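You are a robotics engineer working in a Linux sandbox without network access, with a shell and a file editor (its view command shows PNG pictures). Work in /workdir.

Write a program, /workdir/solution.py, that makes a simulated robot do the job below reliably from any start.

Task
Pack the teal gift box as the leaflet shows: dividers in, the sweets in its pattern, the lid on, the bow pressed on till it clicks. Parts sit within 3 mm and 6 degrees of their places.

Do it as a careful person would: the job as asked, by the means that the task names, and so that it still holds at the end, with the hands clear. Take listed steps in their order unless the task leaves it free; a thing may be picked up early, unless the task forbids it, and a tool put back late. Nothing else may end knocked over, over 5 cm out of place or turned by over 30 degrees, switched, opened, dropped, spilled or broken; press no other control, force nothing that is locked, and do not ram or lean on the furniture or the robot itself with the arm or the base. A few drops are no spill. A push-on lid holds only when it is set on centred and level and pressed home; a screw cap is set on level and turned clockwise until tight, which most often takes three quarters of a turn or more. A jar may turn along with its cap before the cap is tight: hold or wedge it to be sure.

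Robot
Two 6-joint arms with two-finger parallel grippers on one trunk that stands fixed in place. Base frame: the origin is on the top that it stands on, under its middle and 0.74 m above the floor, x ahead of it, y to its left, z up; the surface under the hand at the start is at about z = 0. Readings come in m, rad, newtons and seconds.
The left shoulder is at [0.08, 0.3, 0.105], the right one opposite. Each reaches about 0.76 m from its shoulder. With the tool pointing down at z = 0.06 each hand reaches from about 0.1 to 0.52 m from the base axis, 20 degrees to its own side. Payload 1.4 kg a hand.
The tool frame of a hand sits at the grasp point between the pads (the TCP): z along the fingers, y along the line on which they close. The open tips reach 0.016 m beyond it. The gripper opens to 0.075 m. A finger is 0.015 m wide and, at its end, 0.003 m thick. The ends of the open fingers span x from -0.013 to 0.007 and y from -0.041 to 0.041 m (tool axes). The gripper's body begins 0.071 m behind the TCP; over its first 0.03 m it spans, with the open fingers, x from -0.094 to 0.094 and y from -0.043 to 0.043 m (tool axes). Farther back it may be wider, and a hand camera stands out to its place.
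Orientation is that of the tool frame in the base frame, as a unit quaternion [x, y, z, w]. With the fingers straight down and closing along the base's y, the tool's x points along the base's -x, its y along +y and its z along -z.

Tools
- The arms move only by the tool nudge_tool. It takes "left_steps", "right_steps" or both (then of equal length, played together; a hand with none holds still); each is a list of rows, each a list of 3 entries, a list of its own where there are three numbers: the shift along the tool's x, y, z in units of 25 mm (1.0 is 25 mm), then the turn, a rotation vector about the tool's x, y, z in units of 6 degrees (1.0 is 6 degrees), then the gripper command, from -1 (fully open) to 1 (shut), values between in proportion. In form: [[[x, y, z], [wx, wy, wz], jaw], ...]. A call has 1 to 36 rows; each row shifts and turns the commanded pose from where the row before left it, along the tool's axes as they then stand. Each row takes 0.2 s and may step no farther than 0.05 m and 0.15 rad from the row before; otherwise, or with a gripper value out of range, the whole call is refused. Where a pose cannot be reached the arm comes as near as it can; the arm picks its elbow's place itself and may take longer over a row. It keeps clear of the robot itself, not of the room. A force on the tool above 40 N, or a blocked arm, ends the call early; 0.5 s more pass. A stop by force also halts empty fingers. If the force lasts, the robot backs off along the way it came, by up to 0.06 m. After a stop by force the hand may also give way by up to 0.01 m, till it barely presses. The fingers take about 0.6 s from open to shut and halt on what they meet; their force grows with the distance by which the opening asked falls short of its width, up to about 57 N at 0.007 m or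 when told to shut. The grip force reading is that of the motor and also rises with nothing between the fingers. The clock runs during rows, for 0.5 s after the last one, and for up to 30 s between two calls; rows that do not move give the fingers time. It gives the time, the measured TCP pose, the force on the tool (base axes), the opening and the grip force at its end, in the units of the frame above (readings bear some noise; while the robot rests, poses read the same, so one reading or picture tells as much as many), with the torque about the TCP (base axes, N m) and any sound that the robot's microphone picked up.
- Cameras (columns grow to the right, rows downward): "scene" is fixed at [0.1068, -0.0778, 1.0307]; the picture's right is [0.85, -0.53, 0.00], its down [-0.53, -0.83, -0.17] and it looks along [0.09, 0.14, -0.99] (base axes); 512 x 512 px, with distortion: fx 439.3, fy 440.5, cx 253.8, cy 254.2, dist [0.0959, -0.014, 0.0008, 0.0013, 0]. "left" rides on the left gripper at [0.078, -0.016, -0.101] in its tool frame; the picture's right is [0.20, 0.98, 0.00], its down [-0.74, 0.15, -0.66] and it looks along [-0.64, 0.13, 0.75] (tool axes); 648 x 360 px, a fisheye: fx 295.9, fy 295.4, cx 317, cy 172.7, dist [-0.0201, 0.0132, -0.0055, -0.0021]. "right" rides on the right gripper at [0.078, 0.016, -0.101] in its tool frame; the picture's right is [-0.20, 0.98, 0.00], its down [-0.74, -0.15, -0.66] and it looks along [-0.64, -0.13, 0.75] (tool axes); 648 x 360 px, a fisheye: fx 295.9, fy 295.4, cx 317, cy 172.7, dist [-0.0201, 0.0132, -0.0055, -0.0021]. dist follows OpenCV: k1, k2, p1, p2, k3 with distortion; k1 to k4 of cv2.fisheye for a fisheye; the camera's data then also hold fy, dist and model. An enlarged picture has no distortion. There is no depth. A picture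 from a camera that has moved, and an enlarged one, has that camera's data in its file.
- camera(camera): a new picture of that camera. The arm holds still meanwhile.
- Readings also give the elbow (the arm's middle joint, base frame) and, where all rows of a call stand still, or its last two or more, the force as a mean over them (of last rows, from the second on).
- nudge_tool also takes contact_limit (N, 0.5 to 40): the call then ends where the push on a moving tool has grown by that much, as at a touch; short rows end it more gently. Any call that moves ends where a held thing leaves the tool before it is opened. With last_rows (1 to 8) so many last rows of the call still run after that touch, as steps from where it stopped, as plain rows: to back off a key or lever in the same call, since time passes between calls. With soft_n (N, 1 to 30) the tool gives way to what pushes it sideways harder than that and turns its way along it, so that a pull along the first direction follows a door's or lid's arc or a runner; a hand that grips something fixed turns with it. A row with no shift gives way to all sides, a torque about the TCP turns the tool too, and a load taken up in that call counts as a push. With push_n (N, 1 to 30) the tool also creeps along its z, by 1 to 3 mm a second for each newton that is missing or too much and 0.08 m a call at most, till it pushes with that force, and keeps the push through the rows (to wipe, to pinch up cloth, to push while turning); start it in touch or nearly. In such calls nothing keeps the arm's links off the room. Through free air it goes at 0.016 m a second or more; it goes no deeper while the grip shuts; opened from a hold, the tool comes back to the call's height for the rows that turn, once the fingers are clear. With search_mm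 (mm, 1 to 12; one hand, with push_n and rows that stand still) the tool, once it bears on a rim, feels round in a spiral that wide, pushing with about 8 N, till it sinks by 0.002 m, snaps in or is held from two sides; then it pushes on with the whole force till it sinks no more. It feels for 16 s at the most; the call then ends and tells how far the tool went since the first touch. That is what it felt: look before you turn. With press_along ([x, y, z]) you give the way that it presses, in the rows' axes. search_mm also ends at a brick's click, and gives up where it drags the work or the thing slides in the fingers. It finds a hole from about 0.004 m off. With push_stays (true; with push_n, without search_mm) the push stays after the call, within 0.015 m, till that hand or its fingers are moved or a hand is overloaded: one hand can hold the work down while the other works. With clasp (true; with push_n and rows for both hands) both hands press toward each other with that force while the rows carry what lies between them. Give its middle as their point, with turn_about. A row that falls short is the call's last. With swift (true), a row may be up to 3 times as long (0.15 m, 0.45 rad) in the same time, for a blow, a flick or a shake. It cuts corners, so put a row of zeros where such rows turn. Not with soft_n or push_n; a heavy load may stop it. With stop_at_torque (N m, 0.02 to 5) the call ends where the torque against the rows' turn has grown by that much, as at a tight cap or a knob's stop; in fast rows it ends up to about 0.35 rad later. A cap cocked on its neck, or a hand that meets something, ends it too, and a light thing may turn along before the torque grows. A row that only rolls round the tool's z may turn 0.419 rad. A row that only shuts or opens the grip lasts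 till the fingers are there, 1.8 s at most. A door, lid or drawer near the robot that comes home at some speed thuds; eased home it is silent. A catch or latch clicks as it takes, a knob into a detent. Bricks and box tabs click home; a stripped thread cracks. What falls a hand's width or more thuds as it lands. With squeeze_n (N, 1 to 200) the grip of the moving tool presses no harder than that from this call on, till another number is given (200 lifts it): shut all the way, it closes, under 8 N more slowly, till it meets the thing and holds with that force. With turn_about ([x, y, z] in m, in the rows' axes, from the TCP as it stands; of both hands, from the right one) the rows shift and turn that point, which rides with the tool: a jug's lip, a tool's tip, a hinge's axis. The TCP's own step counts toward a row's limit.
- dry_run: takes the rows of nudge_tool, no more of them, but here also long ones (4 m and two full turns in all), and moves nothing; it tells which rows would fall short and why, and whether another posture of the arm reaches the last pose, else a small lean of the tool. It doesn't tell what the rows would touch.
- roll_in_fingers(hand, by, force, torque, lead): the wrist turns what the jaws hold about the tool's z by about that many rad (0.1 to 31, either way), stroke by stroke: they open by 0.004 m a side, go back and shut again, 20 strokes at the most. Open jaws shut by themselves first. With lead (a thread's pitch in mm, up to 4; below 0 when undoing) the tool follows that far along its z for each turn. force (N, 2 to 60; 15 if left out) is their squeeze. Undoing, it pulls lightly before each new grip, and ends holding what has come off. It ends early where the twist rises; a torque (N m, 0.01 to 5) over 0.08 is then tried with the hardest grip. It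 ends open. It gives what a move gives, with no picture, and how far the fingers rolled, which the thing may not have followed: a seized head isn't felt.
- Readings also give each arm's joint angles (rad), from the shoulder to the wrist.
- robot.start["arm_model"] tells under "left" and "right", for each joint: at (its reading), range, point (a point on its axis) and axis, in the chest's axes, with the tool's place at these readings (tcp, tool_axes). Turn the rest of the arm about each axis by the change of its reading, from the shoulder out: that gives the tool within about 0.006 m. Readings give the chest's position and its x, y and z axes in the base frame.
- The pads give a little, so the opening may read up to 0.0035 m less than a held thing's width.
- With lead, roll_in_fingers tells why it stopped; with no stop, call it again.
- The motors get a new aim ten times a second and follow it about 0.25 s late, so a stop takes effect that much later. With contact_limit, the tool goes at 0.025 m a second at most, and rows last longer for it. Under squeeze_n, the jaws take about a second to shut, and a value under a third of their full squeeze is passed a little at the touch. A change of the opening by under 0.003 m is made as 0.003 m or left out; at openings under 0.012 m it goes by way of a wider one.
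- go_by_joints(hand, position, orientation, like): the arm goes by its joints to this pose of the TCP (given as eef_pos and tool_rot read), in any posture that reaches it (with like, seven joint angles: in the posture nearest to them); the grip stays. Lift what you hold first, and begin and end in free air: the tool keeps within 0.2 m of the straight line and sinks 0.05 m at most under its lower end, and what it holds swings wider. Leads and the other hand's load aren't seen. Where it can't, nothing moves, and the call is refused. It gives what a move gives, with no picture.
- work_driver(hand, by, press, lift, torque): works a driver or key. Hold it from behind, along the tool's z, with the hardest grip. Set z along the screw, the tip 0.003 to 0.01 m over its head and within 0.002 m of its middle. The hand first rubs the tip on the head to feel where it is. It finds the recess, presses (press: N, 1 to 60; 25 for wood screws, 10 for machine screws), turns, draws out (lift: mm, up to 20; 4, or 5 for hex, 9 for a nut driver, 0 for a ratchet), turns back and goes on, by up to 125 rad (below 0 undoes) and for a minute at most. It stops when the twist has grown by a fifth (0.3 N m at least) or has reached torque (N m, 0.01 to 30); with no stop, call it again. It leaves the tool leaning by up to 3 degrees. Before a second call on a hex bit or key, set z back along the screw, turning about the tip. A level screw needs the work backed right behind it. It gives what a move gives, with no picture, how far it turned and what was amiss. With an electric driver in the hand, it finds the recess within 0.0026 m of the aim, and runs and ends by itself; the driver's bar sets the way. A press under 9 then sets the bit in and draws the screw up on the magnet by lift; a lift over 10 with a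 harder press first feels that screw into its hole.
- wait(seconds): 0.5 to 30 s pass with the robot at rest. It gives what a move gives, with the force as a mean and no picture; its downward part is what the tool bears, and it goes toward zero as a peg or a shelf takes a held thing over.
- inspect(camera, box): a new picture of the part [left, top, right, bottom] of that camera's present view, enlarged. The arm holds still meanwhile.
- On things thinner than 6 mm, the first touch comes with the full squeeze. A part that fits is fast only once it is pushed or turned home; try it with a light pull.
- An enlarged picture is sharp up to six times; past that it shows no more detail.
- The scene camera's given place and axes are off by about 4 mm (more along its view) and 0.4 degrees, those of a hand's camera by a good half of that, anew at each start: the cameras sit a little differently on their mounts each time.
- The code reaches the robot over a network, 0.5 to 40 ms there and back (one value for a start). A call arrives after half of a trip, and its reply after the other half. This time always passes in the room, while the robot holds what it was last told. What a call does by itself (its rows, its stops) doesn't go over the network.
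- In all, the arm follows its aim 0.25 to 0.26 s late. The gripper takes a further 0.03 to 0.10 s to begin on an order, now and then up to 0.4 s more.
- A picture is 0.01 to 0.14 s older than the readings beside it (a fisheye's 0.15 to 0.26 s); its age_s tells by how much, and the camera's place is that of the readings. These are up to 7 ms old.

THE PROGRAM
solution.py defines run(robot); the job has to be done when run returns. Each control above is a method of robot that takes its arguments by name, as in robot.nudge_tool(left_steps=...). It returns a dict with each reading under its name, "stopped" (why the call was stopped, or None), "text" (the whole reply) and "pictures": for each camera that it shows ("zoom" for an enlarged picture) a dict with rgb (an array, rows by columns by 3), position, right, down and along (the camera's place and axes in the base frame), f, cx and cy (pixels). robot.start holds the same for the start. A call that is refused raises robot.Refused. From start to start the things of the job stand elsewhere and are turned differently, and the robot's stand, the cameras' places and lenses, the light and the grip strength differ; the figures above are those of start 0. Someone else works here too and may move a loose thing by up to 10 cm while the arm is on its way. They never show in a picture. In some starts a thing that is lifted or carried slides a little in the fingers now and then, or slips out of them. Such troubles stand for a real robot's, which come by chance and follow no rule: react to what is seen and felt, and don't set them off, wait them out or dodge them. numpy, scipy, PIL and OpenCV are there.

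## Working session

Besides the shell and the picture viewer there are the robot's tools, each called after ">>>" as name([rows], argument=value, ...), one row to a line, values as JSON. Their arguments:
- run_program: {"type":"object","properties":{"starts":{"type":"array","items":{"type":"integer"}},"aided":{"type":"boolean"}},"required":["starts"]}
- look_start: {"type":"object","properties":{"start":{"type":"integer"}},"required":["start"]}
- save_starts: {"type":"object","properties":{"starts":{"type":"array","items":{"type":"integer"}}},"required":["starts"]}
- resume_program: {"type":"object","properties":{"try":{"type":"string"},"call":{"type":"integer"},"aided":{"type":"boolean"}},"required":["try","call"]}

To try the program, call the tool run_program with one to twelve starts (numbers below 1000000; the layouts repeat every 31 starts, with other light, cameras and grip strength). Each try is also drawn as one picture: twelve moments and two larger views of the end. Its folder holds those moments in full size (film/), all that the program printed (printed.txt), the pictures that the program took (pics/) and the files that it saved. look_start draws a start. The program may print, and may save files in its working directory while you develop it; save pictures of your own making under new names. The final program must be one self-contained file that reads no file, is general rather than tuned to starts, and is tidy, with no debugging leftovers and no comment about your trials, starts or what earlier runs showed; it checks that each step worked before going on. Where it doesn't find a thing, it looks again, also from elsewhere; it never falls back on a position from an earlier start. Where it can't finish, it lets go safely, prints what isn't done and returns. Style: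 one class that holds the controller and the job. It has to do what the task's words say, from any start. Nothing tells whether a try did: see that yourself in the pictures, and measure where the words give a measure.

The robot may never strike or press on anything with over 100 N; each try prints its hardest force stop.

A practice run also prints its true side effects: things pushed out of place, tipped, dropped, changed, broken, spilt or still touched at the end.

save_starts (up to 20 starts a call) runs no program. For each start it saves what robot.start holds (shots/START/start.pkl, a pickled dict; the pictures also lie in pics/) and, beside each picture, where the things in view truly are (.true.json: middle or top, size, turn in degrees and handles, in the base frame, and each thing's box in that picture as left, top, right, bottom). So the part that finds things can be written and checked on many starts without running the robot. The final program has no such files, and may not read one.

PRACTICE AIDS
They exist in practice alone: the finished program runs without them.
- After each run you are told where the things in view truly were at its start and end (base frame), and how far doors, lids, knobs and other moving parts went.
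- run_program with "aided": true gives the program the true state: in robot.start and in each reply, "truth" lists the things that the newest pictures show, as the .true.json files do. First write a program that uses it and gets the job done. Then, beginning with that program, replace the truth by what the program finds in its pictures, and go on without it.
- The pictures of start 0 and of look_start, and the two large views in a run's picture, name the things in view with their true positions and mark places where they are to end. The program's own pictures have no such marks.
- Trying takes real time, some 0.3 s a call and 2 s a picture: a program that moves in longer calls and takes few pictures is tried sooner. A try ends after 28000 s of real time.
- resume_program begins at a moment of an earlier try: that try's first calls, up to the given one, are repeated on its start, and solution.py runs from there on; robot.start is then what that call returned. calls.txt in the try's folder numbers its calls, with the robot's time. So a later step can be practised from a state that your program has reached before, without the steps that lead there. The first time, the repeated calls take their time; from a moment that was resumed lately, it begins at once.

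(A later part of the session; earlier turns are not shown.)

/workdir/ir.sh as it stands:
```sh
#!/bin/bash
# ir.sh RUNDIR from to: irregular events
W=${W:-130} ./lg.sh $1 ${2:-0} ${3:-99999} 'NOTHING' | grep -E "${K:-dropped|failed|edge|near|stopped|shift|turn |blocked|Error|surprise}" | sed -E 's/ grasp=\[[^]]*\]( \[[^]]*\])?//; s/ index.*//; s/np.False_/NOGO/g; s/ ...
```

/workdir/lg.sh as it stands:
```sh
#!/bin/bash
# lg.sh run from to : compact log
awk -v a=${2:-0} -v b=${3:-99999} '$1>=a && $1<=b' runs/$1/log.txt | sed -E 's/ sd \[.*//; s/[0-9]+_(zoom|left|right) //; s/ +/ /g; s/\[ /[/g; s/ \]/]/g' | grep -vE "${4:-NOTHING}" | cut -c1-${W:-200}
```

```bash
cd /workdir; cat src/g_job.py | sed -n 420,880p
```

```text
    def holds(self, hand):
        return hand == self.holder and self.opening(hand) > 0.6 * self.kind.width[0] * MM

    def take(self, way):
        """Picks the part up; tells whether it is in the hand.

        A sweet is taken by its ball. A grip that is too wide lies on its paper cup and is made anew higher up.
        """
        hand, kind, arm = way.hand, self.kind, self.arms[way.hand]
        self.expect(way.source, 0.5)

        def aim():
            T = raised(self.estimate("part") @ way.grasp, arm.shallow * (kind.shape is SWEET))
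            return self.into_cell(T, kind.parting)[0]

        for _ in range(3):
            self.set_jaw(hand, (kind.parting if self.in_box(way.source) else kind.opening) * MM)
            if not self.settle(hand, aim, kind.top - kind.tips + 9, lambda: self.sight_loose(hand), 1.8):
                return False
            if self.lower(hand, aim(), 0.006) > kind.shortfall * MM:
                self.rise(hand)
                return False
            self.note("down", miss=gap(aim(), self.tool(hand))[:3] * 1e3, part=self.estimate("part"), F=self.reading[hand + "_force"])  #dev
            self.close_on(way)
            width = self.opening(hand) / MM
            if kind.width[0] < width < kind.width[1] and self.rise(hand) and self.holds(hand):
                return True
            self.release(hand)
            if kind.shape is not SWEET or kind.width[0] < width < kind.width[1]:
                return False
            arm.shallow = np.clip(arm.shallow + np.sign(width - kind.width[1]) * 1.5 * MM, -1.5 * MM, 3 * MM)
        return False

    def close_on(self, way):
        """Shuts the fingers on the part, which centres it between them."""
        hand, tips = way.hand, apply(way.grasp, (0, 0, FINGER_TIP))
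        self.grip(hand, 0, squeeze_n=self.kind.squeeze)
        held = inv(self.tool(hand)) @ self.estimate("part")
        turn = pose(turn=(0, rotvec(held @ way.grasp)[1], 0)) @ inv(way.grasp)
        self.assume("part", pose(apply(held, tips) * (1, 0, 1), turn[:3, :3]) @ pose(-tips), self.kind.held_within)
        self.holder, self.origin = hand, self.arms[hand].aim
        self.note("grip", opening=self.opening(hand) * 1e3, F=self.reading[hand + "_grip_force"], held=self.estimate("part") @ way.grasp)  #dev

    def rise(self, hand):
        return self.glide(hand, raised(self.tool(hand, self.arms[hand].aim), 0.03))

    def release(self, hand):
        """Lets go and draws the hand straight up; the part is then looked for where it was left."""
        self.assume("part", self.part_pose(), self.kind.lands_within)
        self.holder = None
        self.grip(hand, max(self.kind.parting * MM, self.opening(hand) + 6 * MM), squeeze_n=200)
        self.rise(hand)

    def way_to_turn(self, turn):
        """The easiest way to take a toppled sweet across its cup and set it down turned toward upright by so much.

        Where the fingers have no room for that, they take it from another side and only bring it to a vacant spot.
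        It is best laid down in line with the arm, which can then turn it further.
        """
        T, ways = self.estimate("part"), []
        hold, here = pose((0, 0, 5 * MM - FINGER_TIP)), flat(*apply(T, UP * 0.013)[:2], 0, lowest(T, SWEET))
        others = self.finds(self.kind.finder, self.kind.name)
        vacant = [spot for spot in self.vacant if all(norm(gap(spot, other)[:2]) > 0.03 for other in others)]
        square = yaw_of(self.estimate("box")) if self.in_box(T) else heading_of(T)
        grips = [(heading_of(T) + (90 - 90 * side) * DEG, bias * DEG, side * turn)
                 for side in (1, -1) for bias in (0, 7, -7, 14)]
        grips += [(square + yaw * DEG, bias * DEG, 0) for yaw in range(0, 360, 45) for bias in (0, 15, -15)]
        for hand, (yaw, bias, swing) in itertools.product(HANDS, grips):
            pick = pointing_down(apply(T, UP * 0.013), yaw, bias - swing / 2) @ hold
            toll = (self.strain(hand, pick) + self.setbacks(hand, pick) + self.pinch(pick, CELL_OPENING)
                    + 4 * abs(bias) + 1.8 * (not swing))
            grounds = (vacant[-3:] or [here]) + [here] * (swing != 0 and not self.in_box(T))
            for ground, roll in itertools.product(grounds, np.radians([0, 45, -45, 80, -80, 110, -110])):
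                middle = ground[:3, 3] + UP * 0.016
                put = pointing_down(middle, self.facing(hand, middle) + roll, bias + swing / 2) @ hold
                askew = abs(np.sin(roll + heading_of(T) - yaw)) + self.random.uniform(0, 0.3)
                ways.append(SimpleNamespace(cost=toll + askew + (toll < np.inf and self.strain(hand, put)), hand=hand,
                                            grasp=inv(T) @ pick, put=put, ground=ground[2, 3], turn=abs(swing)))
        return min(ways, key=lambda way: way.cost)

    def turn_up(self):
        """Turns a toppled sweet toward upright, and gives the pose at which to look for it next.

        The wrist cannot lean far enough to do that in one go: a sweet that lies on its ball
        is laid on the side of its cup, and from there it is set on its base. Where a finger
        lands on a sweet that lies against a wall, closing a little rolls the sweet clear.
        """
        tilt, ground = tilt_of(self.estimate("part")), lowest(self.estimate("part"), SWEET)
        way = self.way_to_turn(min(tilt - (75 if tilt > 90 * DEG else 14) * DEG, 58 * DEG))
        hand = way.hand
        self.note("turn", hand=way.hand, cost=way.cost, turn=way.turn / DEG, tilt=tilt / DEG, heading=heading_of(self.estimate("part")) / DEG, ground=ground * 1e3, put=way.put[:3, 3] * 1e3)  #dev

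        def aim():
            return self.into_cell(self.estimate("part") @ way.grasp, CELL_OPENING)[0]

        self.set_jaw(hand, (CELL_OPENING if self.in_box(aim()) else self.kind.opening) * MM)
        if way.cost == np.inf or not self.settle(hand, aim, 32, lambda: self.sight_loose(hand), 2 - self.in_box(aim())):
            self.failures.append((hand, aim()))
        elif self.lower(hand, aim(), 0.006) > 7 * MM:
            self.note("blocked", miss=gap(aim(), self.tool(hand))[:3] * 1e3)  #dev
            self.failures.append((hand, aim()))
            self.grip(hand, 0.024, squeeze_n=self.kind.squeeze)
            self.rise(hand)
        else:
            self.close_on(way)
            self.doubt("part", spread(1, (8, 8, 0)))
            if self.rise(hand) and self.go(hand, raised(way.put, 0.025)) and self.holds(hand):
                self.sight_part(hand)
                T, ground = self.part_pose(), way.ground
                self.note("turned", tilt=tilt_of(T) / DEG, held=self.estimate("part") @ way.grasp)  #dev
                rest = unit(np.cross(T[:3, 2], UP)) * np.clip(tilt_of(T) - tilt + way.turn, -8 * DEG, 8 * DEG)
                self.go(hand, turned_about(self.tool(hand), apply(T, UP * BALL), rest))
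                self.lower(hand, raised(self.tool(hand), ground - lowest(self.part_pose(), SWEET) - 2 * MM), 0.004)
                self.note("set", tilt=tilt_of(self.part_pose()) / DEG, over=(lowest(self.part_pose(), SWEET) - ground) * 1e3)  #dev
            else:
                self.failures.append((hand, self.tool(hand, self.origin)))
            self.release(hand)
        return flat(*apply(self.estimate("part"), UP * BALL)[:2], 0, ground)

    def edge_way(self, hand):
        """The easiest way to take a fallen divider by its edges, at a spot where the fingertips can pass below it."""
        part, ways = self.estimate("part"), []
        middle, solids = apply(part, UP * 0.009), placed(self.estimate("box"), BOX[:1] + BOX_WALLS + self.contents())
        soles = [(x * MM, side * y * MM, FINGER_TIP)
                 for x in range(-9, 10, 3) for y in range(9, 21, 2) for side in (-1, 1)]
        for T, x in itertools.product((part, part @ flat(0, 0, np.pi)), range(0, -45, -6)):
            line = pose(middle, UP * yaw_of(T)) @ pose(turn=(0, -np.arcsin(T[2, 0]), 0))
            pick = line @ tips_at((x * MM, 0, -0.006 - 0.009 * abs(T[2, 2])), 0)
            pick = raised(pick, max(0, -0.002 - apply(pick, soles)[:, 2].mean()))
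            down = apply(pick, soles) - (pick[:3, 3] + UP)
            blocked = first_hit(solids, pick[:3, 3] + UP, unit(down)) < norm(down)
            cost = self.strain(hand, pick) + self.setbacks(hand, pick) + 20 * blocked.mean() - 0.005 * x
            ways.append(SimpleNamespace(cost=cost, hand=hand, source=T, grasp=inv(T) @ pick))
        return min(ways, key=lambda way: way.cost)

    def receive(self, hand, grasp):
        """Takes the divider from the other hand with this grasp, or leaves it there; tells whether it took it."""
        self.assume("part", self.part_pose(), spread(4, 3))
        self.giver, self.holder = self.holder, None
        self.set_jaw(hand, 0.03)

        def aim(aside=0.0, back=0.0):
            return self.estimate("part") @ grasp @ pose((0, aside, -back))

        seen = [self.go(hand, aim(aside, back)) and self.sight_part(hand)
                for aside, back in ((0.03, 0.04), (-0.03, 0.04), (0, 0.03))]
        self.note("near", ok=seen, miss=gap(aim(0, 0.03), self.tool(hand)) * np.r_[[1e3] * 3, [57.3] * 3])  #dev
        if any(seen) and self.go(hand, aim(0, 0.012)) and self.glide(hand, aim()):
            self.close_on(SimpleNamespace(hand=hand, grasp=grasp))
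        passed = self.holds(hand)
        if not passed:
            self.assume("part", inv(self.tool(self.giver)) @ self.part_pose(), self.kind.held_within)
            self.holder, self.giver = self.giver, hand
        self.grip(self.giver, 0.032, squeeze_n=200)
        self.glide(self.giver, self.tool(self.giver) @ pose((0, 0, -0.04)))
        self.giver = None
        return passed

    def held_out(self, taker, grasp, roll):
        """The holder's pose that offers the divider between the arms, rolled by about so many degrees."""
        def room(T):
            return min(joint_room(self.arms[hand].chain, self.angles_for(hand, T @ hold))
                       for hand, hold in ((self.holder, inv(self.estimate("part"))), (taker, grasp)))

        side = 1 if (self.holder if roll else taker) == "left" else -1
        line = flat(0.28, 0.12 * side, -100 * side * DEG, 0.11) @ pose(turn=(0, -25 * DEG, 0))
        poses = {more: line @ pose(turn=((roll + more) * DEG, 0, 0)) @ pose(-UP * 0.009) for more in range(-30, 31, 10)}
        best = max(poses, key=lambda more: room(poses[more]) - 0.005 * abs(more))
        self.note("roll", roll=roll + best, room=room(poses[best]))  #dev
        return poses[best] @ inv(self.estimate("part"))

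    def hand_over(self, giver, taker, grasp):
        """Passes the divider on; where the taker's fingers shut on nothing, they reach farther next time."""
        return any(self.holds(giver) and self.receive(taker, grasp @ pose((0, 0, farther)))
                   for farther in (0, 0.004, 0.008))

    def stand_up(self, way):
        """Gets a fallen divider upright into the hand that is to put it in; tells whether it did.

        That hand lifts it by its edges and holds it out. The other takes its end, turns it and passes it back.
        """
        kind, hand, other = self.kind, way.hand, HANDS[way.hand == "left"]
        edge, self.kind = self.edge_way(hand), kind.fallen
        self.note("edge", cost=edge.cost, grasp=edge.grasp[:3, 3] * 1e3, source=edge.source)  #dev
        self.failures.append((hand, edge.source @ edge.grasp))
        taken = edge.cost < np.inf and self.take(edge)
        self.kind, origin, done = kind, self.origin, False
        if not taken:
            return False
        by_end = tips_at(((kind.radius - 13) * MM, 0, 0.009), np.pi, 85 * DEG)
        by_top = min((tips_at((kind.holds[0][0] * MM, 0, 0.005), 0, lean * DEG) for lean in (0, 10, -10, 19)),
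                     key=lambda grasp: self.easiest(hand, way.goal, 2, grasp)[0] + 1.5 * abs(grasp[0, 2]))
        if self.go(hand, self.held_out(other, by_end, np.copysign(90, -self.estimate("part")[1, 2]))):
            self.sight_part(hand)
            done = (self.hand_over(hand, other, by_end) and self.glide(other, self.held_out(hand, by_top, 0))
                    and self.hand_over(other, hand, by_top))
        self.forget_views()
        self.origin = origin if self.holder == hand else self.arms[other].aim
        if not done:
            self.give_up_part()
        return done

    def put_back(self):
        """Sets what a hand still holds down where it was taken from, and lets go."""
        hand = self.holder
        if hand and self.holds(hand):
            self.go(hand, raised(self.tool(hand, self.origin), 0.04))
            self.lower(hand, self.tool(hand, self.origin), 0.006)
        if hand:
            self.release(hand)

    def put(self, hand, place):
        """Sets the held part down at a place that is given in the box's frame; tells whether it did.

        A part that meets something on its way down is lifted and aimed anew. A divider that has
        caught on the box's wall tips the wrist, and is then aimed away from the end that stayed up.
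        """
        kind, sighted, aside = self.kind, SimpleNamespace(box=True), np.zeros(3)

        def aim():
            return moved(self.estimate("box") @ place, aside) @ inv(self.estimate("part"))

        def look():
            wide = self.wide_picture(hand)
            sighted.box = self.sight_box(hand, wide)
            self.doubt("part", kind.held_within / 9)
            return sighted.box and self.holds(hand) and self.sight_part(hand, wide)

        self.doubt("part", kind.held_within)
        for _ in range(5):
            place = inv(self.estimate("box")) @ self.easiest(
                hand, self.estimate("box") @ place, kind.turns[1], inv(self.estimate("part")))[1]
            if (self.stand_off(hand, aim(), 0.02, (kind.entry + 12) * MM) and look()
                    and self.settle(hand, aim, kind.entry, look, 1.0)):
                self.note("held", held=self.estimate("part"), opening=self.opening(hand) * 1e3)  #dev
                if self.seat(hand, aim()):
                    self.release(hand)
                    return True
                if kind.slender:
                    _, across, _ = axes = (self.estimate("box") @ place)[:3, :3].T
                    aside += np.sign(gap(self.tool(hand), aim())[3:] @ across) * 1.5 * MM * axes[0]
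                elif kind.shape is SWEET:
                    self.failures.append((hand, aim()))
                self.glide(hand, raised(aim(), kind.entry * MM))
            else:
                self.failures.append((hand, aim()))
            if self.holds(hand) and not sighted.box:
                self.locate_box()
            if not self.holds(hand):
                return False
        return False

    def seat(self, hand, goal):
        """Lowers the held part, presses it home if it needs that, and tells whether it went all the way."""
        self.clicked = False
        height = self.lower(hand, raised(goal, -0.5 * MM), 0.004)
        self.note("down", miss=gap(goal, self.tool(hand))[:3] * 1e3, F=self.reading[hand + "_force"])  #dev
        for force in self.kind.presses:
            if height < 7 * MM and not self.clicked:
                self.press(hand, force)
                self.note("pressed", miss=gap(goal, self.tool(hand))[:3] * 1e3, F=self.reading[hand + "_force"][2], clicked=self.clicked)  #dev
        return self.clicked if self.kind.name == "bow" else gap(self.tool(hand), goal)[2] < 4.5 * MM

    def check(self, hand, place):
        """Looks at the part that was just set down: None if it is not seen, else whether it sits well."""
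        kind, left_at = self.kind, inv(self.estimate("box")) @ self.estimate("part")
        if kind.shape is SWEET:
            left_at = flat(*left_at[:2, 3], 0, FLOOR)
        self.set_jaw(hand, FULL_OPENING if kind.name == "bow" else 0.06)
        sits = None
        for attempt, roll in enumerate((0, 50 * DEG, -50 * DEG)):
            if attempt or kind.slender:
                self.view_part(hand, self.estimate("box") @ place, roll)
            else:
                self.go(hand, self.tool(hand))
            wide = self.wide_picture(hand)
            if not self.sight_box(hand, wide):
                self.locate_box()
                continue
            if sits is None:
                self.assume("part", self.estimate("box") @ left_at, (1 + 3 * attempt) * kind.lands_within)
            if self.sight_part(hand, wide):
                miss = step_of(inv(self.estimate("box") @ place) @ self.estimate("part")) / MM
                tilt = np.arccos(min(1.0, self.estimate("part")[2, 2]))
                self.note("check", miss=miss[:3], tilt=tilt / DEG)  #dev
                if norm(miss[:2]) < kind.leeway[0] and abs(miss[2]) + kind.radius * tilt < kind.leeway[1]:
                    return True
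                if sits is False:
                    break
                sits = False
        return sits

    def fetch(self, sources, places):
        """Picks up one of the parts; gives the way by which it goes to one of the places, or None if that fails."""
        way = self.choose(sources, places) if sources else None
        if way is None:
            self.mirages = []
            return None
        for view in self.views:
            view.gone.append(way.source)
        self.note("plan", kind=self.kind.name, hand=way.hand, cost=way.cost, grasp=way.grasp, source=way.source, index=way.place[:2, 3] * 1e3)  #dev
        for _ in range(7):
            if not self.spot(way):
                self.mirages.append(way.source)
                break
            toppled = self.toppled()
            if toppled and self.kind.slender:
                if self.stand_up(way):
                    return way
                continue
            source = self.turn_up() if toppled else self.estimate("part")
            tried, way = way, self.choose([source], [way.place])
            if way and toppled:
                continue
            if not (way and self.take(way)):
                way = way or tried
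                break
            if self.kind.shape is SWEET and not (self.lost or self.in_box(source)):
                self.vacant.append(source)
            return way
        self.failures.append((way.hand, way.source @ way.grasp))
        return None

    def true_up(self, hand, place):
        """Checks the part that stands at a place, and sets it anew till it sits well; tells whether it is there."""
        for attempt in range(4):
            sits = self.check(hand, place)
            if sits is None and self.kind.name != "bow":
                return False
            again = sits is False and attempt < 3 and self.kind.name != "bow"
            way = self.choose([self.estimate("part")], [place]) if again else None
            if way is None:
                break
            hand = way.hand
            self.note("plan", kind=self.kind.name, hand=way.hand, cost=way.cost, grasp=way.grasp, source=way.source, index=-1)  #dev
            if not self.take(way):
                self.failures.append((hand, way.source @ way.grasp))
            elif not self.put(hand, place):
                return False
        if sits is False:
            self.faults.append(f"a {self.kind.name} part does not sit quite in its place")
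        self.packed.append((self.kind, inv(self.estimate("box")) @ self.estimate("part")))
        return True

    def give_up_part(self):
        """Frees the hand after a failed try, and notes where a part was last known to be."""
        self.put_back()
        T = self.estimate("part")
        self.lost, self.upset = [flat(*T[:2, 3], yaw_of(T))], True

    def review(self):
        """Looks at each packed sweet again after something has fallen, and sets right those that were knocked."""
        self.upset = False
        for index in [k for k, (kind, _) in enumerate(self.packed) if kind.shape is SWEET][::-1]:
            self.kind, at = self.packed.pop(index)
            place = min(self.kind.places, key=lambda cell: norm(gap(cell, at)[:2]))
            T = self.estimate("box") @ at
            hand = nearer_hand(T)
            self.view_part(hand, T)
            self.assume("part", T, self.kind.lands_within)
            if not self.true_up(hand, place):
                self.give_up_part()

    def open_places(self, kind):
        return [place for place in kind.places
                if all(other is not kind or norm(gap(place, at)[:2]) > 0.02 for other, at in self.packed)]

    def bring_box_back(self):
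        """Draws the box back to where it first stood, by its wall; beside an empty cell if that can be."""
        holds = [(x * PITCH, side * 0.071, 0) for x in (-1.5, -0.5, 0.5, 1.5) for side in (-1, 1)]
        holds += [(side * 0.0945, y * PITCH, 90) for y in (-1, 0, 1) for side in (-1, 1)]
        ways = []
        for hand, (x, y, yaw), back, lean in itertools.product(HANDS, holds, (0, 180), (0, 12, -12)):
            grasp = tips_at((x, y, 0.018), (yaw + back) * DEG, lean * DEG)
            crowded = any(norm(at[:2, 3] - (x, y)) < 0.03 for at in self.packed_sweets())
            cost = sum(self.strain(hand, T @ grasp) for T in (self.estimate("box"), self.box_home))
            cost += self.setbacks(hand, self.estimate("box") @ grasp) + 0.05 * abs(lean) + 3 * crowded
            ways.append((cost, hand, grasp))
        cost, hand, grasp = min(ways, key=lambda way: way[0])
        self.note("shift", hand=hand, cost=cost, grasp=grasp, box=self.estimate("box"), home=self.box_home)  #dev

        def aim():
            return self.estimate("box") @ grasp

        self.failures.append((hand, aim()))
        self.set_jaw(hand, 0.013)
        if cost < np.inf and self.settle(hand, aim, 25, lambda: self.sight_box(hand, self.wide_picture(hand)), 1.5):
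            if self.lower(hand, aim(), 0.006) < 3 * MM:
                self.grip(hand, 0, squeeze_n=200)
                self.note("wall", opening=self.opening(hand) * 1e3)  #dev
                self.glide(hand, raised(self.box_home @ grasp, MM))
                self.grip(hand, 0.013)
            self.rise(hand)
        self.upset = True
        self.locate_box()

    def pack_one(self):
        """Brings a part of the present kind to one of its places; tells whether it did.

        A lid that fell onto the box is first laid back where it lay before, so that the sweets can be seen.
        """
        places = self.open_places(self.kind)
        sources = self.loose_parts(len(places))
        if (sources and norm(gap(self.estimate("box"), self.box_home)[:2]) > 0.025 and not self.lid_is_on()
                and max(min(way.cost for way in ways) for ways in zip(*self.ways(sources, places))) > CRAMPED):
            self.bring_box_back()
        lifting_off = self.kind.name == "lid" and any(map(self.perched, sources))
        way = self.fetch(sources, [inv(self.estimate("box")) @ self.homes[0]] if lifting_off else places)
        if way is None:
            return False
        if lifting_off:
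            self.origin = self.angles_for(way.hand, way.goal @ way.grasp)
        else:
            if self.kind.name == "lid":
                self.homes = [way.source]
            if self.put(way.hand, way.place) and self.true_up(way.hand, way.place):
                return True
        self.give_up_part()
        return False

    def pack_all(self, kind):
        """Brings a part of this kind to each of its open places; leaves off where the sweets must be seen to first.

        After a failure the table is looked over anew, unless a find has merely turned out to be no part.
        """
        self.kind, self.failures, self.mirages, self.homes, self.lost = kind, [], [], [], []
        self.homes = self.loose_parts(len(self.open_places(kind)))
        for _ in range(3 * len(kind.places) + 10):
            if kind.name == "lid" and self.upset and not any(map(self.perched, self.loose_parts(1))):
                return self.review()
            mirages = len(self.mirages)
            if not self.pack_one() and len(self.mirages) <= mirages:
                self.note("failed")  #dev
                self.forget_views()
            if not self.open_places(kind):
                return
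        raise Unfinished(f"{len(self.open_places(kind))} of the {kind.name} parts could not be placed")

    def pack(self):
        """Does the whole job; where it cannot, it lets go and says what is left undone."""
        try:
            self.calibrate()
            for kind in STEPS * 6:
                if kind is next(filter(self.open_places, STEPS), None):
                    self.pack_all(kind)
        except (Unfinished, self.robot.Refused) as trouble:
            self.faults.append(str(trouble))
            for hand in HANDS:
                self.rebase(hand)
            self.put_back()
        self.park(*HANDS)
        self.faults += [f"{kind.name} not packed" for kind in filter(self.open_places, STEPS)]
        print("Not done: " + "; ".join(self.faults) if self.faults else "The gift box is packed.")


def run(robot):
    GiftBoxPacker(robot).pack()
```

```bash
cd /workdir; cat src/e_find.py; cat src/d_parts.py
```

```text
# ---------------------------------------------------------------- finding things anywhere on the table

TABLE = (np.array([0.0, -0.62]), np.array([0.66, 0.76]))
HAND_SIGHT = 0.36


def top_view(pictures, height, cell=MM, steep=0.4):
    """Pictures laid flat on a level plane, the sharpest on top: rows run along y, columns along x.

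    What is seen at an angle whose sine is less than steep is left out.
    """
    xs, ys = (np.arange(low, high, cell) for low, high in zip(*TABLE))
    points = np.stack(np.broadcast_arrays(xs[None], ys[:, None], height), -1)
    rgb, sharpness = np.zeros(points.shape, np.uint8), np.zeros(points.shape[:2])
    for picture in pictures:
        local = apply(inv(picture["camera"]), points[::4, ::4])
        pixels, depth = (cv2.resize(a, None, fx=4, fy=4)[2:len(ys) + 2, 2:len(xs) + 2]
                         for a in (np.pad(b, ((0, 1), (0, 1), (0, 0)), "edge").astype(np.float32)
                                   for b in (project(picture, local), local)))
        sharp = picture["f"] / norm(depth) ** 2 * in_view(picture, pixels, 2) * (depth[..., 2] > 0.3 * norm(depth))
        sharp *= cv2.remap(picture["hidden"], pixels, None, cv2.INTER_NEAREST) == 0
        sharp *= norm(depth) < (HAND_SIGHT if picture.get("model") == "fisheye" else picture["camera"][2, 3] / steep)
        better = sharp > sharpness
        rgb[better] = cv2.remap(picture["rgb"], pixels, None, cv2.INTER_LINEAR)[better]
        sharpness[better] = sharp[better]
    seen = sharpness > 0
    rgb[~seen] = np.median(rgb[seen], axis=0) if seen.any() else 0
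    return {"rgb": rgb, "seen": seen, "points": points + np.r_[cell / 2, cell / 2, 0], "cell": cell}


def stencil(view, yaw, half_length, half_width, size):
    """A square mask that shows a rectangle of this size in mm, turned by yaw."""
    steps = np.arange(-size, size + 1) * view["cell"] / MM
    x, y = np.meshgrid(steps, steps)
    along, across = x * np.cos(yaw) + y * np.sin(yaw), y * np.cos(yaw) - x * np.sin(yaw)
    inside = np.minimum(half_length - np.abs(along), half_width - np.abs(across))
    return np.clip(inside * MM / view["cell"] + 0.5, 0, 1).astype(np.float32)


def patches(view, mask, close, trim, least):
    """The patches of a mask that lie wholly in view, each with its middle, size in mm and yaw.

    Gaps up to twice close are filled first, and then strands up to twice trim are dropped.
    """
    mask = mask.astype(np.uint8)
    for operation, radius in ((cv2.MORPH_CLOSE, close), (cv2.MORPH_OPEN, trim)):
        disc = cv2.getStructuringElement(cv2.MORPH_ELLIPSE, (2 * radius + 1,) * 2)
        mask = cv2.morphologyEx(mask, operation, disc)
    labels, _ = ndimage.label(mask)
    fringe = ndimage.binary_dilation(~view["seen"], iterations=3, border_value=1)
    found = []
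    for label, window in enumerate(ndimage.find_objects(labels), 1):
        inside = labels[window] == label
        if inside.sum() >= least and not fringe[window][inside].any():
            points = view["points"][window][inside][:, :2]
            middle, sizes, angle = cv2.minAreaRect((points / MM).astype(np.float32))
            found.append(SimpleNamespace(
                middle=np.array(middle) * MM, length=max(sizes), width=min(sizes), area=inside.sum(),
                yaw=(angle + 90 * (sizes[1] > sizes[0])) * DEG))
    return found


def round_patches(view, mask, close, trim, low, high):
    """Middles of the patches that a round thing makes, also seen at a slant; the roundest first."""
    found = [p for p in patches(view, mask, close, trim, 0.5 * low ** 2)
             if low < p.width < high and p.length < 2.6 * p.width and p.area > 0.65 * p.length * p.width]
    return [p.middle for p in sorted(found, key=lambda p: p.length / p.width)]


def depth_in(mask):
    """How many cells it is from each cell of a mask to the mask's edge."""
    return cv2.distanceTransform(mask.astype(np.uint8), cv2.DIST_L2, 5)


def find_box(pictures):
    """The pose at which the box's rim best suits the teal in the pictures, at its foot and at its top."""
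    views = [top_view(pictures, height, 3 * MM, 0.1) for height in (0.002, 0.026)]
    low, high = ((tint(view, "veiled teal") > 0).astype(np.float32) for view in views)
    best = (0.55, [])
    for yaw in np.arange(0, np.pi, 3 * DEG):
        inner, outer, around = (stencil(views[0], yaw, 99 + k, 75.5 + k, 50) for k in (-10, 0, 12))
        rim, ring = (cv2.filter2D(teal, -1, mask / mask.sum(), borderType=cv2.BORDER_CONSTANT)
                     for teal, mask in (((low + high) / 2, outer - inner), (low * high, around - outer)))
        spot = np.unravel_index((rim - ring).argmax(), rim.shape)
        if rim[spot] - ring[spot] > best[0]:
            best = (rim[spot] - ring[spot], [flat(*views[0]["points"][spot][:2], yaw)])
    find_box.score = best[0]  #dev
    return {"box": best[1]}


def find_dividers(pictures):
    view = top_view(pictures, 0.019)
    streaks = patches(view, tint(view, "gold") > 0, 3, 0, 300)
    return {kind: [flat(*p.middle, p.yaw, 0.008) for p in streaks
                   if -10 < p.length - length < 28 and p.width < 34 and p.area > 2.4 * p.length]
            for kind, length in (("long", 184), ("short", 137))}


def find_fallen_dividers(pictures):
    """Adds to the clear finds the broad gold strips of each length, which may cross others or be partly hidden."""
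    view, found = top_view(pictures, 0.019, 2 * MM), find_dividers(pictures)
    gold, other = (np.float32(view["seen"] & ((tint(view, "gold") > 0) == which)) for which in (True, False))
    yaws = np.arange(0, np.pi, 3 * DEG)
    for name, half, least in (("long", 92, 1.0), ("short", 68, 0.75)):
        scores = []
        for yaw in yaws:
            strip, inner, outer = (stencil(view, yaw, half + a, b, 56) for a, b in ((0, 6), (4, 12), (16, 18)))
            scores.append(cv2.filter2D(gold - 3 * other, -1, strip / strip.sum())
                          - 0.4 * cv2.filter2D(gold - other, -1, (outer - inner) / (outer - inner).sum()))
        best = np.max(scores, axis=0)
        for spot in map(tuple, np.argwhere((best > least) & (best == ndimage.maximum_filter(best, 41)))):
            T = flat(*view["points"][spot][:2], yaws[np.argmax([score[spot] for score in scores])], 0.008)
            find_fallen_dividers.log.append((name, T[:2, 3] * 1e3, best[spot]))  #dev
            if all(norm(gap(T, known)[:2]) > 0.03 for known in found["long"] + found["short"]):
                found[name].append(T)
    return found
find_fallen_dividers.log = []  #dev


def find_lid(pictures):
    """The lid is clear, so it is found by its gold stud."""
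    view = top_view(pictures, 0.041)
    return {"lid": [flat(*xy) for xy in round_patches(view, tint(view, "gold") > 0, 3, 1, 10, 25)]}


def find_bow(pictures):
    view = top_view(pictures, 0.012)
    return {"bow": [flat(*xy) for xy in round_patches(view, tint(view, "red") > 0, 4, 5, 38, 60)]}


def find_sweets(pictures):
    """Sweets are round patches that are dark brown, pink or speckled."""
    view = top_view(pictures, 0.018)
    red, green, blue = np.moveaxis(cv2.GaussianBlur(view["rgb"].astype(np.float32), (0, 0), 1.5), 2, 0)
    other = (tint(view, "teal") > 0) | (tint(view, "gold") > 0)
    pink = ((red - green) / (red + green + 12) > 0.17) & (blue > np.maximum(0.92 * green, 0.36 * red))
    pink &= red > 0.7 * np.median(red)
    dark = (green < 0.42 * np.median(green)) & (red > green) & (red < 2.2 * green) & ~pink
    shade = np.log(view["rgb"].sum(2, dtype=np.float32) + 30)
    grain = cv2.medianBlur(np.abs(shade - cv2.medianBlur(shade, 5)), 5)
    speckled = (grain > max(0.012, 2.5 * np.median(np.r_[0, grain[view["seen"]]]))) & ~dark & ~pink & ~other
    speckled &= green > 0.6 * np.median(green)
    around = cv2.medianBlur(view["rgb"], 71)
    dark &= (green < 0.6 * around[..., 1]) | (around[..., 1] > 1.2 * around[..., 0])
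    broad = depth_in((green < 0.65 * np.median(green)) & (red > green)) > 25
    dark &= depth_in(~broad) > 40
    find_sweets.view = dict(view, masks=[dark, speckled, pink])  #dev
    return {kind: [flat(*xy, 0, 0.004) for xy in round_patches(view, mask, 2, 7, 21, 40)]
            for kind, mask in (("chocolate", dark), ("coconut", speckled), ("pink", pink))}


def flavour_at(picture, middle):
    """The flavour of the sweet whose ball has this middle in the camera's frame."""
    spots = np.stack(np.meshgrid(*[np.linspace(-7, 7, 15) * MM] * 2, 0), -1) + middle
    red, green, blue = np.median(sample(tint(picture, "rgb"), project(picture, spots)).reshape(-1, 3), axis=0)
    light = np.percentile(picture["rgb"][..., 1], 75)
    flavour_at.last = (red, green, blue, light)  #dev
    if red < 1.42 * green and red > 0.42 * light:
        return "coconut"
    return "chocolate" if blue < 0.85 * green or red < 0.35 * light else "pink"


def cell_is_filled(picture, cell, blockers):
    """Whether the cell at this pose in the camera's frame shows other colours than the box's; None if it is hidden."""
    spots = apply(cell, np.stack(np.meshgrid(*[np.linspace(-8, 8, 9) * MM] * 2, 0.017), -1).reshape(-1, 3))
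    pixels = project(picture, spots)
    shown = in_view(picture, pixels, 2) & (first_hit(blockers, np.zeros(3), unit(spots)) > norm(spots))
    if shown.mean() < 0.6:
        return None
    teal, gold = (sample(tint(picture, colour), pixels[shown]) for colour in ("teal", "gold"))
    cell_is_filled.last = np.mean((teal < -0.12) & (gold < -0.02))  #dev
    return np.mean((teal < -0.12) & (gold < -0.02)) > 0.4


def grain_mismatch(picture, T, blockers):
    """The share of a sweet at this pose that looks smooth where it should be sprinkled, or the other way round."""
    ways = unit(np.stack(np.meshgrid(*[np.linspace(-17, 17, 35) * MM] * 2, 0), -1).reshape(-1, 3) + apply(T, UP * BALL))
    reach = first_hit(placed(T, SWEET), np.zeros(3), ways)
    shown = reach < first_hit(blockers, np.zeros(3), ways)
    if shown.sum() < 100:
        return 1.0
    grain = sample(tint(picture, "sprinkled"), project(picture, ways[shown]))
    cup = apply(inv(T), ways[shown] * reach[shown, None])[:, 2] < 0.0105
    return np.mean(cup != (grain < min(0.018, 0.4 * np.percentile(grain, 80))))


# ---------------------------------------------------------------- the leaflet's steps

def part_kind(name, finder, places, **traits):
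    """How a kind of part is found, seen, held and set down. Lengths among the traits are in mm.

    marks: solids that a hand's camera fits, with their colour and whether they need a close-up;
    turns: how many turned poses are alike where it is taken and where it is put; holds: the x and yaw
    at which the fingers may take it; tips: their height on it; width: what a sound grip reads;
    opening, parting: of the fingers before and after; shortfall: how far above their aim they may come to rest;
    entry: the straight way down to its place;
    radius: what a turn's error acts on; leeway: how far from its place it may seem, sideways and upward;
    perch: how far beside the box a fallen part may still rest on it, and how high it then lies.
    """
    usual = {"holds": [(0, 0)], "squeeze": 200, "radius": 0, "presses": (), "travel": 95, "yaw_step": None,
             "slender": False, "shortfall": 4, "leeway": (2.4, 3), "found_within": spread((5, 5, 0.5), 0.1),
             "strays_within": spread((0, 0, 3), 0), "perch": (0, 0), "lands_within": spread(1.5, (0.3, 1, 1))}
    return SimpleNamespace(name=name, finder=finder, places=places, shape=traits["marks"][0][0], **{**usual, **traits})


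def divider_kind(name, half, offsets, places):
    """A kind of divider, which also tells how one is held by its edges when it has fallen flat."""
    kind = part_kind(
        name, find_dividers, places, marks=[(DIVIDERS[name], "gold", False)], slender=True, turns=(2, 2),
        holds=[(x, 0) for x in offsets], tips=7, width=(0.9, 6), opening=24, parting=16, top=18, entry=27,
        radius=half, leeway=(5, 5), found_within=spread((7, 5, 0.4), (0.3, 0.3, 2)),
        held_within=spread((1, 0.1, 0.6), (0.2, 0.4, 0.15)), slides_within=spread((6, 0.3, 5), (0.5, 6, 0.5)))
    kind.fallen = SimpleNamespace(**dict(
        vars(kind), width=(13, 20), opening=28, parting=26, squeeze=12, top=30, radius=30, shortfall=9,
        found_within=spread(5, (1, 2, 2)), held_within=spread((1, 1, 0.3), (3, 0.5, 3))))
    return kind


def sweet_kind(flavour):
    cells = [cell for cell, letter in zip(CELLS, "".join(PATTERN)) if FLAVOURS[letter] == flavour]
    return part_kind(flavour, find_sweets, cells, marks=[(SWEET, "rough", True)], turns=(24, 24), tips=16,
                     width=(25, 28.3), opening=46, parting=33.5, squeeze=3, top=29.5, entry=26, leeway=(2.2, 3),
                     lands_within=spread((2, 2, 0.3), 0.1), held_within=spread((1, 0.3, 1), 0.2),
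                     slides_within=spread((2.5, 0.3, 1.5), 0.2), strays_within=spread((2, 2, 6), 0), perch=(0, 6))


STEPS = [
    divider_kind("long", 92, (-35, 35, 72), [flat(0, side * PITCH / 2, 0, FLOOR) for side in (-1, 1)]),
    divider_kind("short", 68, (-9, 37), [flat(k * PITCH, 0, np.pi / 2, FLOOR) for k in (0, -1, 1)]),
    sweet_kind("chocolate"), sweet_kind("coconut"), sweet_kind("pink"),
    part_kind("lid", find_lid, [flat(0, 0, 0, FLANGE)], marks=[(STUD, "gold", True), (LID_LINES, "trim", False)],
              turns=(2, 2), holds=[(0, yaw) for yaw in range(15, 180, 30)], yaw_step=5, tips=41, width=(13, 22),
              opening=40, parting=34, top=54, entry=33, radius=100, presses=(12,), travel=115,
              held_within=spread(1, 1), slides_within=spread(4, 4), strays_within=spread((6, 6, 12), (6, 6, 0)),
              perch=(100, 17)),
    part_kind("bow", find_bow, [flat(0, 0, 0, FLANGE + LID_TOP)], marks=[(BOW, "red", True)],
              turns=(2, 2), holds=[(0, yaw) for yaw in range(0, 180, 15)], yaw_step=15, tips=4, width=(36, 50),
              opening=64, parting=60, top=30, entry=34, presses=(18, 24, 30, 35), travel=105,
              held_within=spread((1, 0.7, 1), 1.5), slides_within=spread((4, 2, 4), 6),
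              strays_within=spread((5, 5, 4), (2, 2, 0)), perch=(0, 42))]


# ---------------------------------------------------------------- the parts and the hand

def slab(*levels):
    """A solid through level rectangles, each given as half length, half width and height in mm."""
    return solid([(i * a * MM, j * b * MM, z * MM) for a, b, z in levels for i in (-1, 1) for j in (-1, 1)])


def lathe(levels, sides=20):
    """A round solid through level circles, each given as radius and height in mm."""
    turns = np.arange(sides) * 2 * np.pi / sides
    return solid([(r * MM * np.cos(a), r * MM * np.sin(a), z * MM) for r, z in levels for a in turns])


def upright(profile, thickness):
    """A plate that stands on the x axis, from the corners (x, z) of its face in mm."""
    return solid([(x * MM, side * thickness / 2 * MM, z * MM) for x, z in profile for side in (-1, 1)])


def divider_shape(half, notches, notched_up):
    """A divider, with its origin in the middle of its lower edge."""
    cuts = [-half] + [x + side * 1.9 for x in notches for side in (-1, 1)] + [half]
    pieces = [[(-half + 1.2, 0), (half - 1.2, 0), (half, 1.2), (half, 9), (-half, 9), (-half, 1.2)]]
    for a, b in zip(cuts[::2], cuts[1::2]):
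        bevels = [(1.2, 16.8) if abs(x) == half else (1.7, 15.0) for x in (a, b)]
        pieces.append([(a, 8), (b, 8), (b, bevels[1][1]), (b - bevels[1][0], 18),
                       (a + bevels[0][0], 18), (a, bevels[0][1])])
    return [upright([(x, z if notched_up else 18 - z) for x, z in piece], 3.0) for piece in pieces]


def loop_ring(count, width, profile):
    """Ribbon loops in a ring, from the corners (radius, height) of a loop's side view in mm."""
    return [placed(flat(0, 0, 2 * np.pi * k / count), [upright(profile, width)])[0] for k in range(count)]


def wire_frame(half_length, half_width, height):
    """The four thin lines of a level rectangle, given in mm."""
    return [placed(flat(x * MM, y * MM), [slab((a, b, height - 0.15), (a, b, height + 0.15))])[0] for side in (-1, 1)
            for x, y, a, b in ((side * half_length, 0, 0.15, half_width), (0, side * half_width, half_length, 0.15))]


def finger_shapes(opening, margin=0.0):
    """Both fingers in the tool frame, grown by a margin in mm."""
    levels = [(15.8 + margin, -5.5, 0.0, 2.85), (-12, -25, 0.25, 7.55), (-38, -47, 2.3, 18.4)]
    if margin:
        levels.append((-50, -57, 3.2, 23.0))
    return [solid([(x * MM, side * (opening / 2 + y * MM), z * MM) for z, back, inner, outer in pair
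                   for x in (6.3 + margin, back - margin) for y in (inner - margin, outer + margin)])
            for pair in zip(levels, levels[1:]) for side in (-1, 1)]


PALM = placed(pose((-0.023, 0, 0)), [slab((37, 90, -42), (37, 90, -70)), slab((37, 50, -70), (37, 50, -200))])
BOX = [slab((101, 77.5, 0), (101.5, 78, 0.5), (101.5, 78, 4), (101, 77.5, 4.5)),
       slab((96.5, 73.1, 1), (96.5, 73.1, 23.6), (95, 71.55, 26))]
DIVIDERS = {"long": divider_shape(92.0, (-47, 0, 47), True), "short": divider_shape(68.5, (-23.5, 23.5), False)}
SWEET = [lathe([(14.7 * np.cos(a), 14.9 + 14.5 * np.sin(a)) for a in np.radians([-20, 0, 18, 36, 54, 70, 85])]),
         lathe([(12.35, 0.0), (16.7, 12.0)])]
STUD = [lathe([(9, 38.1), (9, 52), (7.55, 54.2)], 12)]
LID_LINES = wire_frame(100.2, 76.85, 37.3) + wire_frame(100.15, 76.65, 2.0)
BOW = (loop_ring(8, 10.0, [(4, 3.7), (19.1, 7), (20.2, 7.2), (21.4, 8.2), (22.2, 9.8), (22.5, 11.5), (22.1, 13),
                           (21.3, 13.8), (20.1, 13.7)])
       + loop_ring(6, 8.5, [(3, 13.4), (16.3, 22.7), (16.9, 23.6), (16.8, 25.2), (16.2, 27.2), (15.1, 29),
                            (13.9, 30.2), (12.9, 30.3), (12.3, 29.4)])
       + [lathe([(12.2, 0), (14.5, 1.7), (9, 13)])])
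CAMERA_HOUSING = placed(pose((0.07, 0, 0)), [slab((25, 35, -87), (25, 35, -130))])
HAND_CORNERS = MM * np.array([(10, 66, -42), (10, -66, -42), (-50, 60, -42), (-50, 0, -42), (-50, -60, -42),
                              (97, -16, -87)])
BOX_WALLS = [placed(flat(x * MM, y * MM), [slab((a, b, 0), (a, b, 26))])[0]
             for x, y, a, b in ((94.5, 0, 2, 73), (-94.5, 0, 2, 73), (0, 71, 96.5, 2), (0, -71, 96.5, 2))]
POLE = [slab((50, 50, 0), (50, 50, 90))]
FINGER_TIP = 0.0158
BALL = 0.0149
FLOOR = 0.005
FLANGE = 0.0045
LID_TOP = 0.038
PITCH = 0.047
CELLS = [flat((column - 1.5) * PITCH, (1 - row) * PITCH, 0, FLOOR) for row in range(3) for column in range(4)]
PATTERN = ["CKPC", "KPPK", "CPKC"]
FLAVOURS = {"C": "chocolate", "K": "coconut", "P": "pink"}
```

```bash
cd /workdir; K='plan|check|dropped|failed|edge|stopped|lie|search' ./ir.sh 039_start203 200 1200 | cut -c1-150 | head -120
```

```text
203 check
203 search name=short looks=1 found=[[304.0, 347.0]]
203 plan kind=short hand=left cost=0.22 source=[304.4 347. 8.] [0. 0. 90.6]
214 dropped at=[316.8 311.7 95.] inbox=[80.4 289.7 95.2] t=[]
216 failed 
216 search name=short looks=0 found=[]
226 search name=short looks=1 found=[[310.0, 339.0]]
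226 plan kind=short hand=left cost=0.216 source=[309.7 339. 8.] [0. 0. 86.1]
260 check
260 search name=chocolate looks=1 found=[[215.0, -186.0], [194.0, -242.0], [237.0, -130.0]]
269 search name=chocolate looks=2 found=[[215.0, -186.0], [194.0, -242.0], [237.0, -130.0]]
290 search name=chocolate looks=3 found=[[215.0, -186.0], [194.0, -242.0], [237.0, -130.0], [177.0, 194.0], [144.0, 224.0]]
290 search name=chocolate looks=3 found=[[215.0, -186.0], [194.0, -242.0], [237.0, -130.0], [177.0, 194.0], [144.0, 224.0]]
290 plan kind=chocolate hand=left cost=0.155 source=[177. 193.5 4.] [0. 0. -15.]
292 search name=chocolate looks=3 found=[[215.0, -186.0], [194.0, -242.0], [237.0, -130.0], [144.0, 224.0]]
292 plan kind=chocolate hand=left cost=1.234 source=[144. 224.5 4.] [0. 0. -15.]
294 search name=chocolate looks=3 found=[[215.0, -186.0], [194.0, -242.0], [237.0, -130.0]]
316 search name=chocolate looks=4 found=[[215.0, -186.0], [194.0, -242.0], [237.0, -130.0], [160.0, -315.0], [181.0, -261.0],
316 plan kind=chocolate hand=right cost=0.512 source=[236.5 -130. 4.] [0. 0. 45.]
357 check
357 search name=chocolate looks=4 found=[[215.0, -186.0], [194.0, -242.0], [160.0, -315.0], [181.0, -261.0], [201.0, -208.0],
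357 plan kind=chocolate hand=right cost=0.359 source=[194. -242.5 4.] [0. 0. -15.]
388 check
388 search name=chocolate looks=4 found=[[215.0, -186.0], [160.0, -315.0], [181.0, -261.0], [201.0, -208.0], [171.0, -298.0]]
388 plan kind=chocolate hand=left cost=2.084 source=[200.7 -207.6 4.] [0. 0. -75.]
420 check
420 search name=chocolate looks=4 found=[[215.0, -186.0], [160.0, -315.0], [181.0, -261.0], [171.0, -298.0]]
420 plan kind=chocolate hand=right cost=0.049 source=[215. -186. 4.] [0. 0. 30.]
425 search name=chocolate looks=4 found=[[160.0, -315.0], [181.0, -261.0], [171.0, -298.0]]
425 plan kind=chocolate hand=right cost=0.294 source=[180.8 -260.8 4.] [0. 0. -15.]
427 search name=chocolate looks=4 found=[[160.0, -315.0], [171.0, -298.0]]
427 plan kind=chocolate hand=right cost=1.012 source=[170.6 -297.5 4.] [0. 0. -30.] inde
469 check
469 search name=coconut looks=4 found=[[229.0, -320.0], [272.0, -208.0], [292.0, -152.0], [251.0, -264.0], [238.0, -277.0], [
469 search name=coconut looks=4 found=[[229.0, -320.0], [272.0, -208.0], [292.0, -152.0], [251.0, -264.0], [238.0, -277.0], [
469 plan kind=coconut hand=right cost=0.15 source=[287. -168.9 4.] [0. 0. 30.]
517 check
517 search name=coconut looks=4 found=[[229.0, -320.0], [272.0, -208.0], [292.0, -152.0], [251.0, -264.0], [238.0, -277.0], 
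517 plan kind=coconut hand=left cost=0.833 source=[292. -151.5 4.] [0. 0. -60.]
522 search name=coconut looks=4 found=[[229.0, -320.0], [272.0, -208.0], [251.0, -264.0], [238.0, -277.0], [260.0, -222.0]]
522 plan kind=coconut hand=left cost=1.503 source=[271.5 -208. 4.] [0. 0. -60.]
572 check
572 search name=coconut looks=4 found=[[229.0, -320.0], [251.0, -264.0], [238.0, -277.0], [260.0, -222.0]]
572 plan kind=coconut hand=right cost=0.041 source=[251. -264. 4.] [0. 0. 15.]
612 check
612 search name=coconut looks=4 found=[[229.0, -320.0], [238.0, -277.0], [260.0, -222.0]]
612 plan kind=coconut hand=right cost=0.035 source=[259.5 -222.5 4.] [0. 0. 15.]
614 search name=coconut looks=4 found=[[229.0, -320.0], [238.0, -277.0]]
614 plan kind=coconut hand=right cost=0.037 source=[238. -277. 4.] [0. 0. 0.]
616 search name=coconut looks=4 found=[[229.0, -320.0]]
616 plan kind=coconut hand=right cost=0.065 source=[229. -320. 4.] [0. 0. -30.]
646 check
650 check
650 plan kind=coconut hand=right cost=0.403 source=[198.7 -5.8 4.9] [-0. 0. 78.6]
695 check
695 search name=pink looks=4 found=[[306.0, -286.0], [328.0, -228.0], [349.0, -173.0], [286.0, -342.0], [295.0, -299.0], [31
695 search name=pink looks=4 found=[[306.0, -286.0], [328.0, -228.0], [349.0, -173.0], [286.0, -342.0], [295.0, -299.0], [31
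695 plan kind=pink hand=right cost=0.143 source=[315.3 -243.8 4.] [0. 0. 15.]
698 lie upright=0.753 best=0.589
725 check
725 search name=pink looks=4 found=[[306.0, -286.0], [328.0, -228.0], [349.0, -173.0], [286.0, -342.0], [295.0, -299.0], [34
725 plan kind=pink hand=right cost=0.008 source=[327.5 -228.5 4.] [0. 0. 15.]
727 search name=pink looks=4 found=[[306.0, -286.0], [349.0, -173.0], [286.0, -342.0], [295.0, -299.0], [341.0, -190.0]]
727 plan kind=pink hand=right cost=0.014 source=[306.5 -285.5 4.] [0. 0. 0.]
730 lie upright=0.807 best=0.332
742 dropped at=[311.6 -238. 94.] inbox=[182.2 -246.3 95.2] t=[]
744 failed 
750 search name=pink looks=0 found=[]
760 search name=pink looks=1 found=[[310.0, -268.0], [255.0, -290.0], [348.0, -173.0]]
760 plan kind=pink hand=right cost=0.021 source=[309.5 -267.5 4.] [0. 0. 0.]
794 check
800 search name=pink looks=1 found=[[255.0, -290.0], [348.0, -173.0]]
800 plan kind=pink hand=right cost=0.032 source=[347.5 -173. 4.] [0. 0. 30.]
832 check
838 search name=pink looks=1 found=[[255.0, -290.0]]
838 plan kind=pink hand=right cost=0.627 source=[255. -290.5 4.] [0. 0. 0.]
872 check
872 search name=lid looks=1 found=[[460.0, 118.0]]
872 search name=lid looks=1 found=[[460.0, 118.0]]
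877 check
884 check
889 check
894 check
902 check
909 check
914 check
918 check
923 check
931 check
935 check
943 check
948 check
953 check
953 search name=lid looks=1 found=[[460.0, 118.0]]
953 search name=lid looks=1 found=[[460.0, 118.0]]
```

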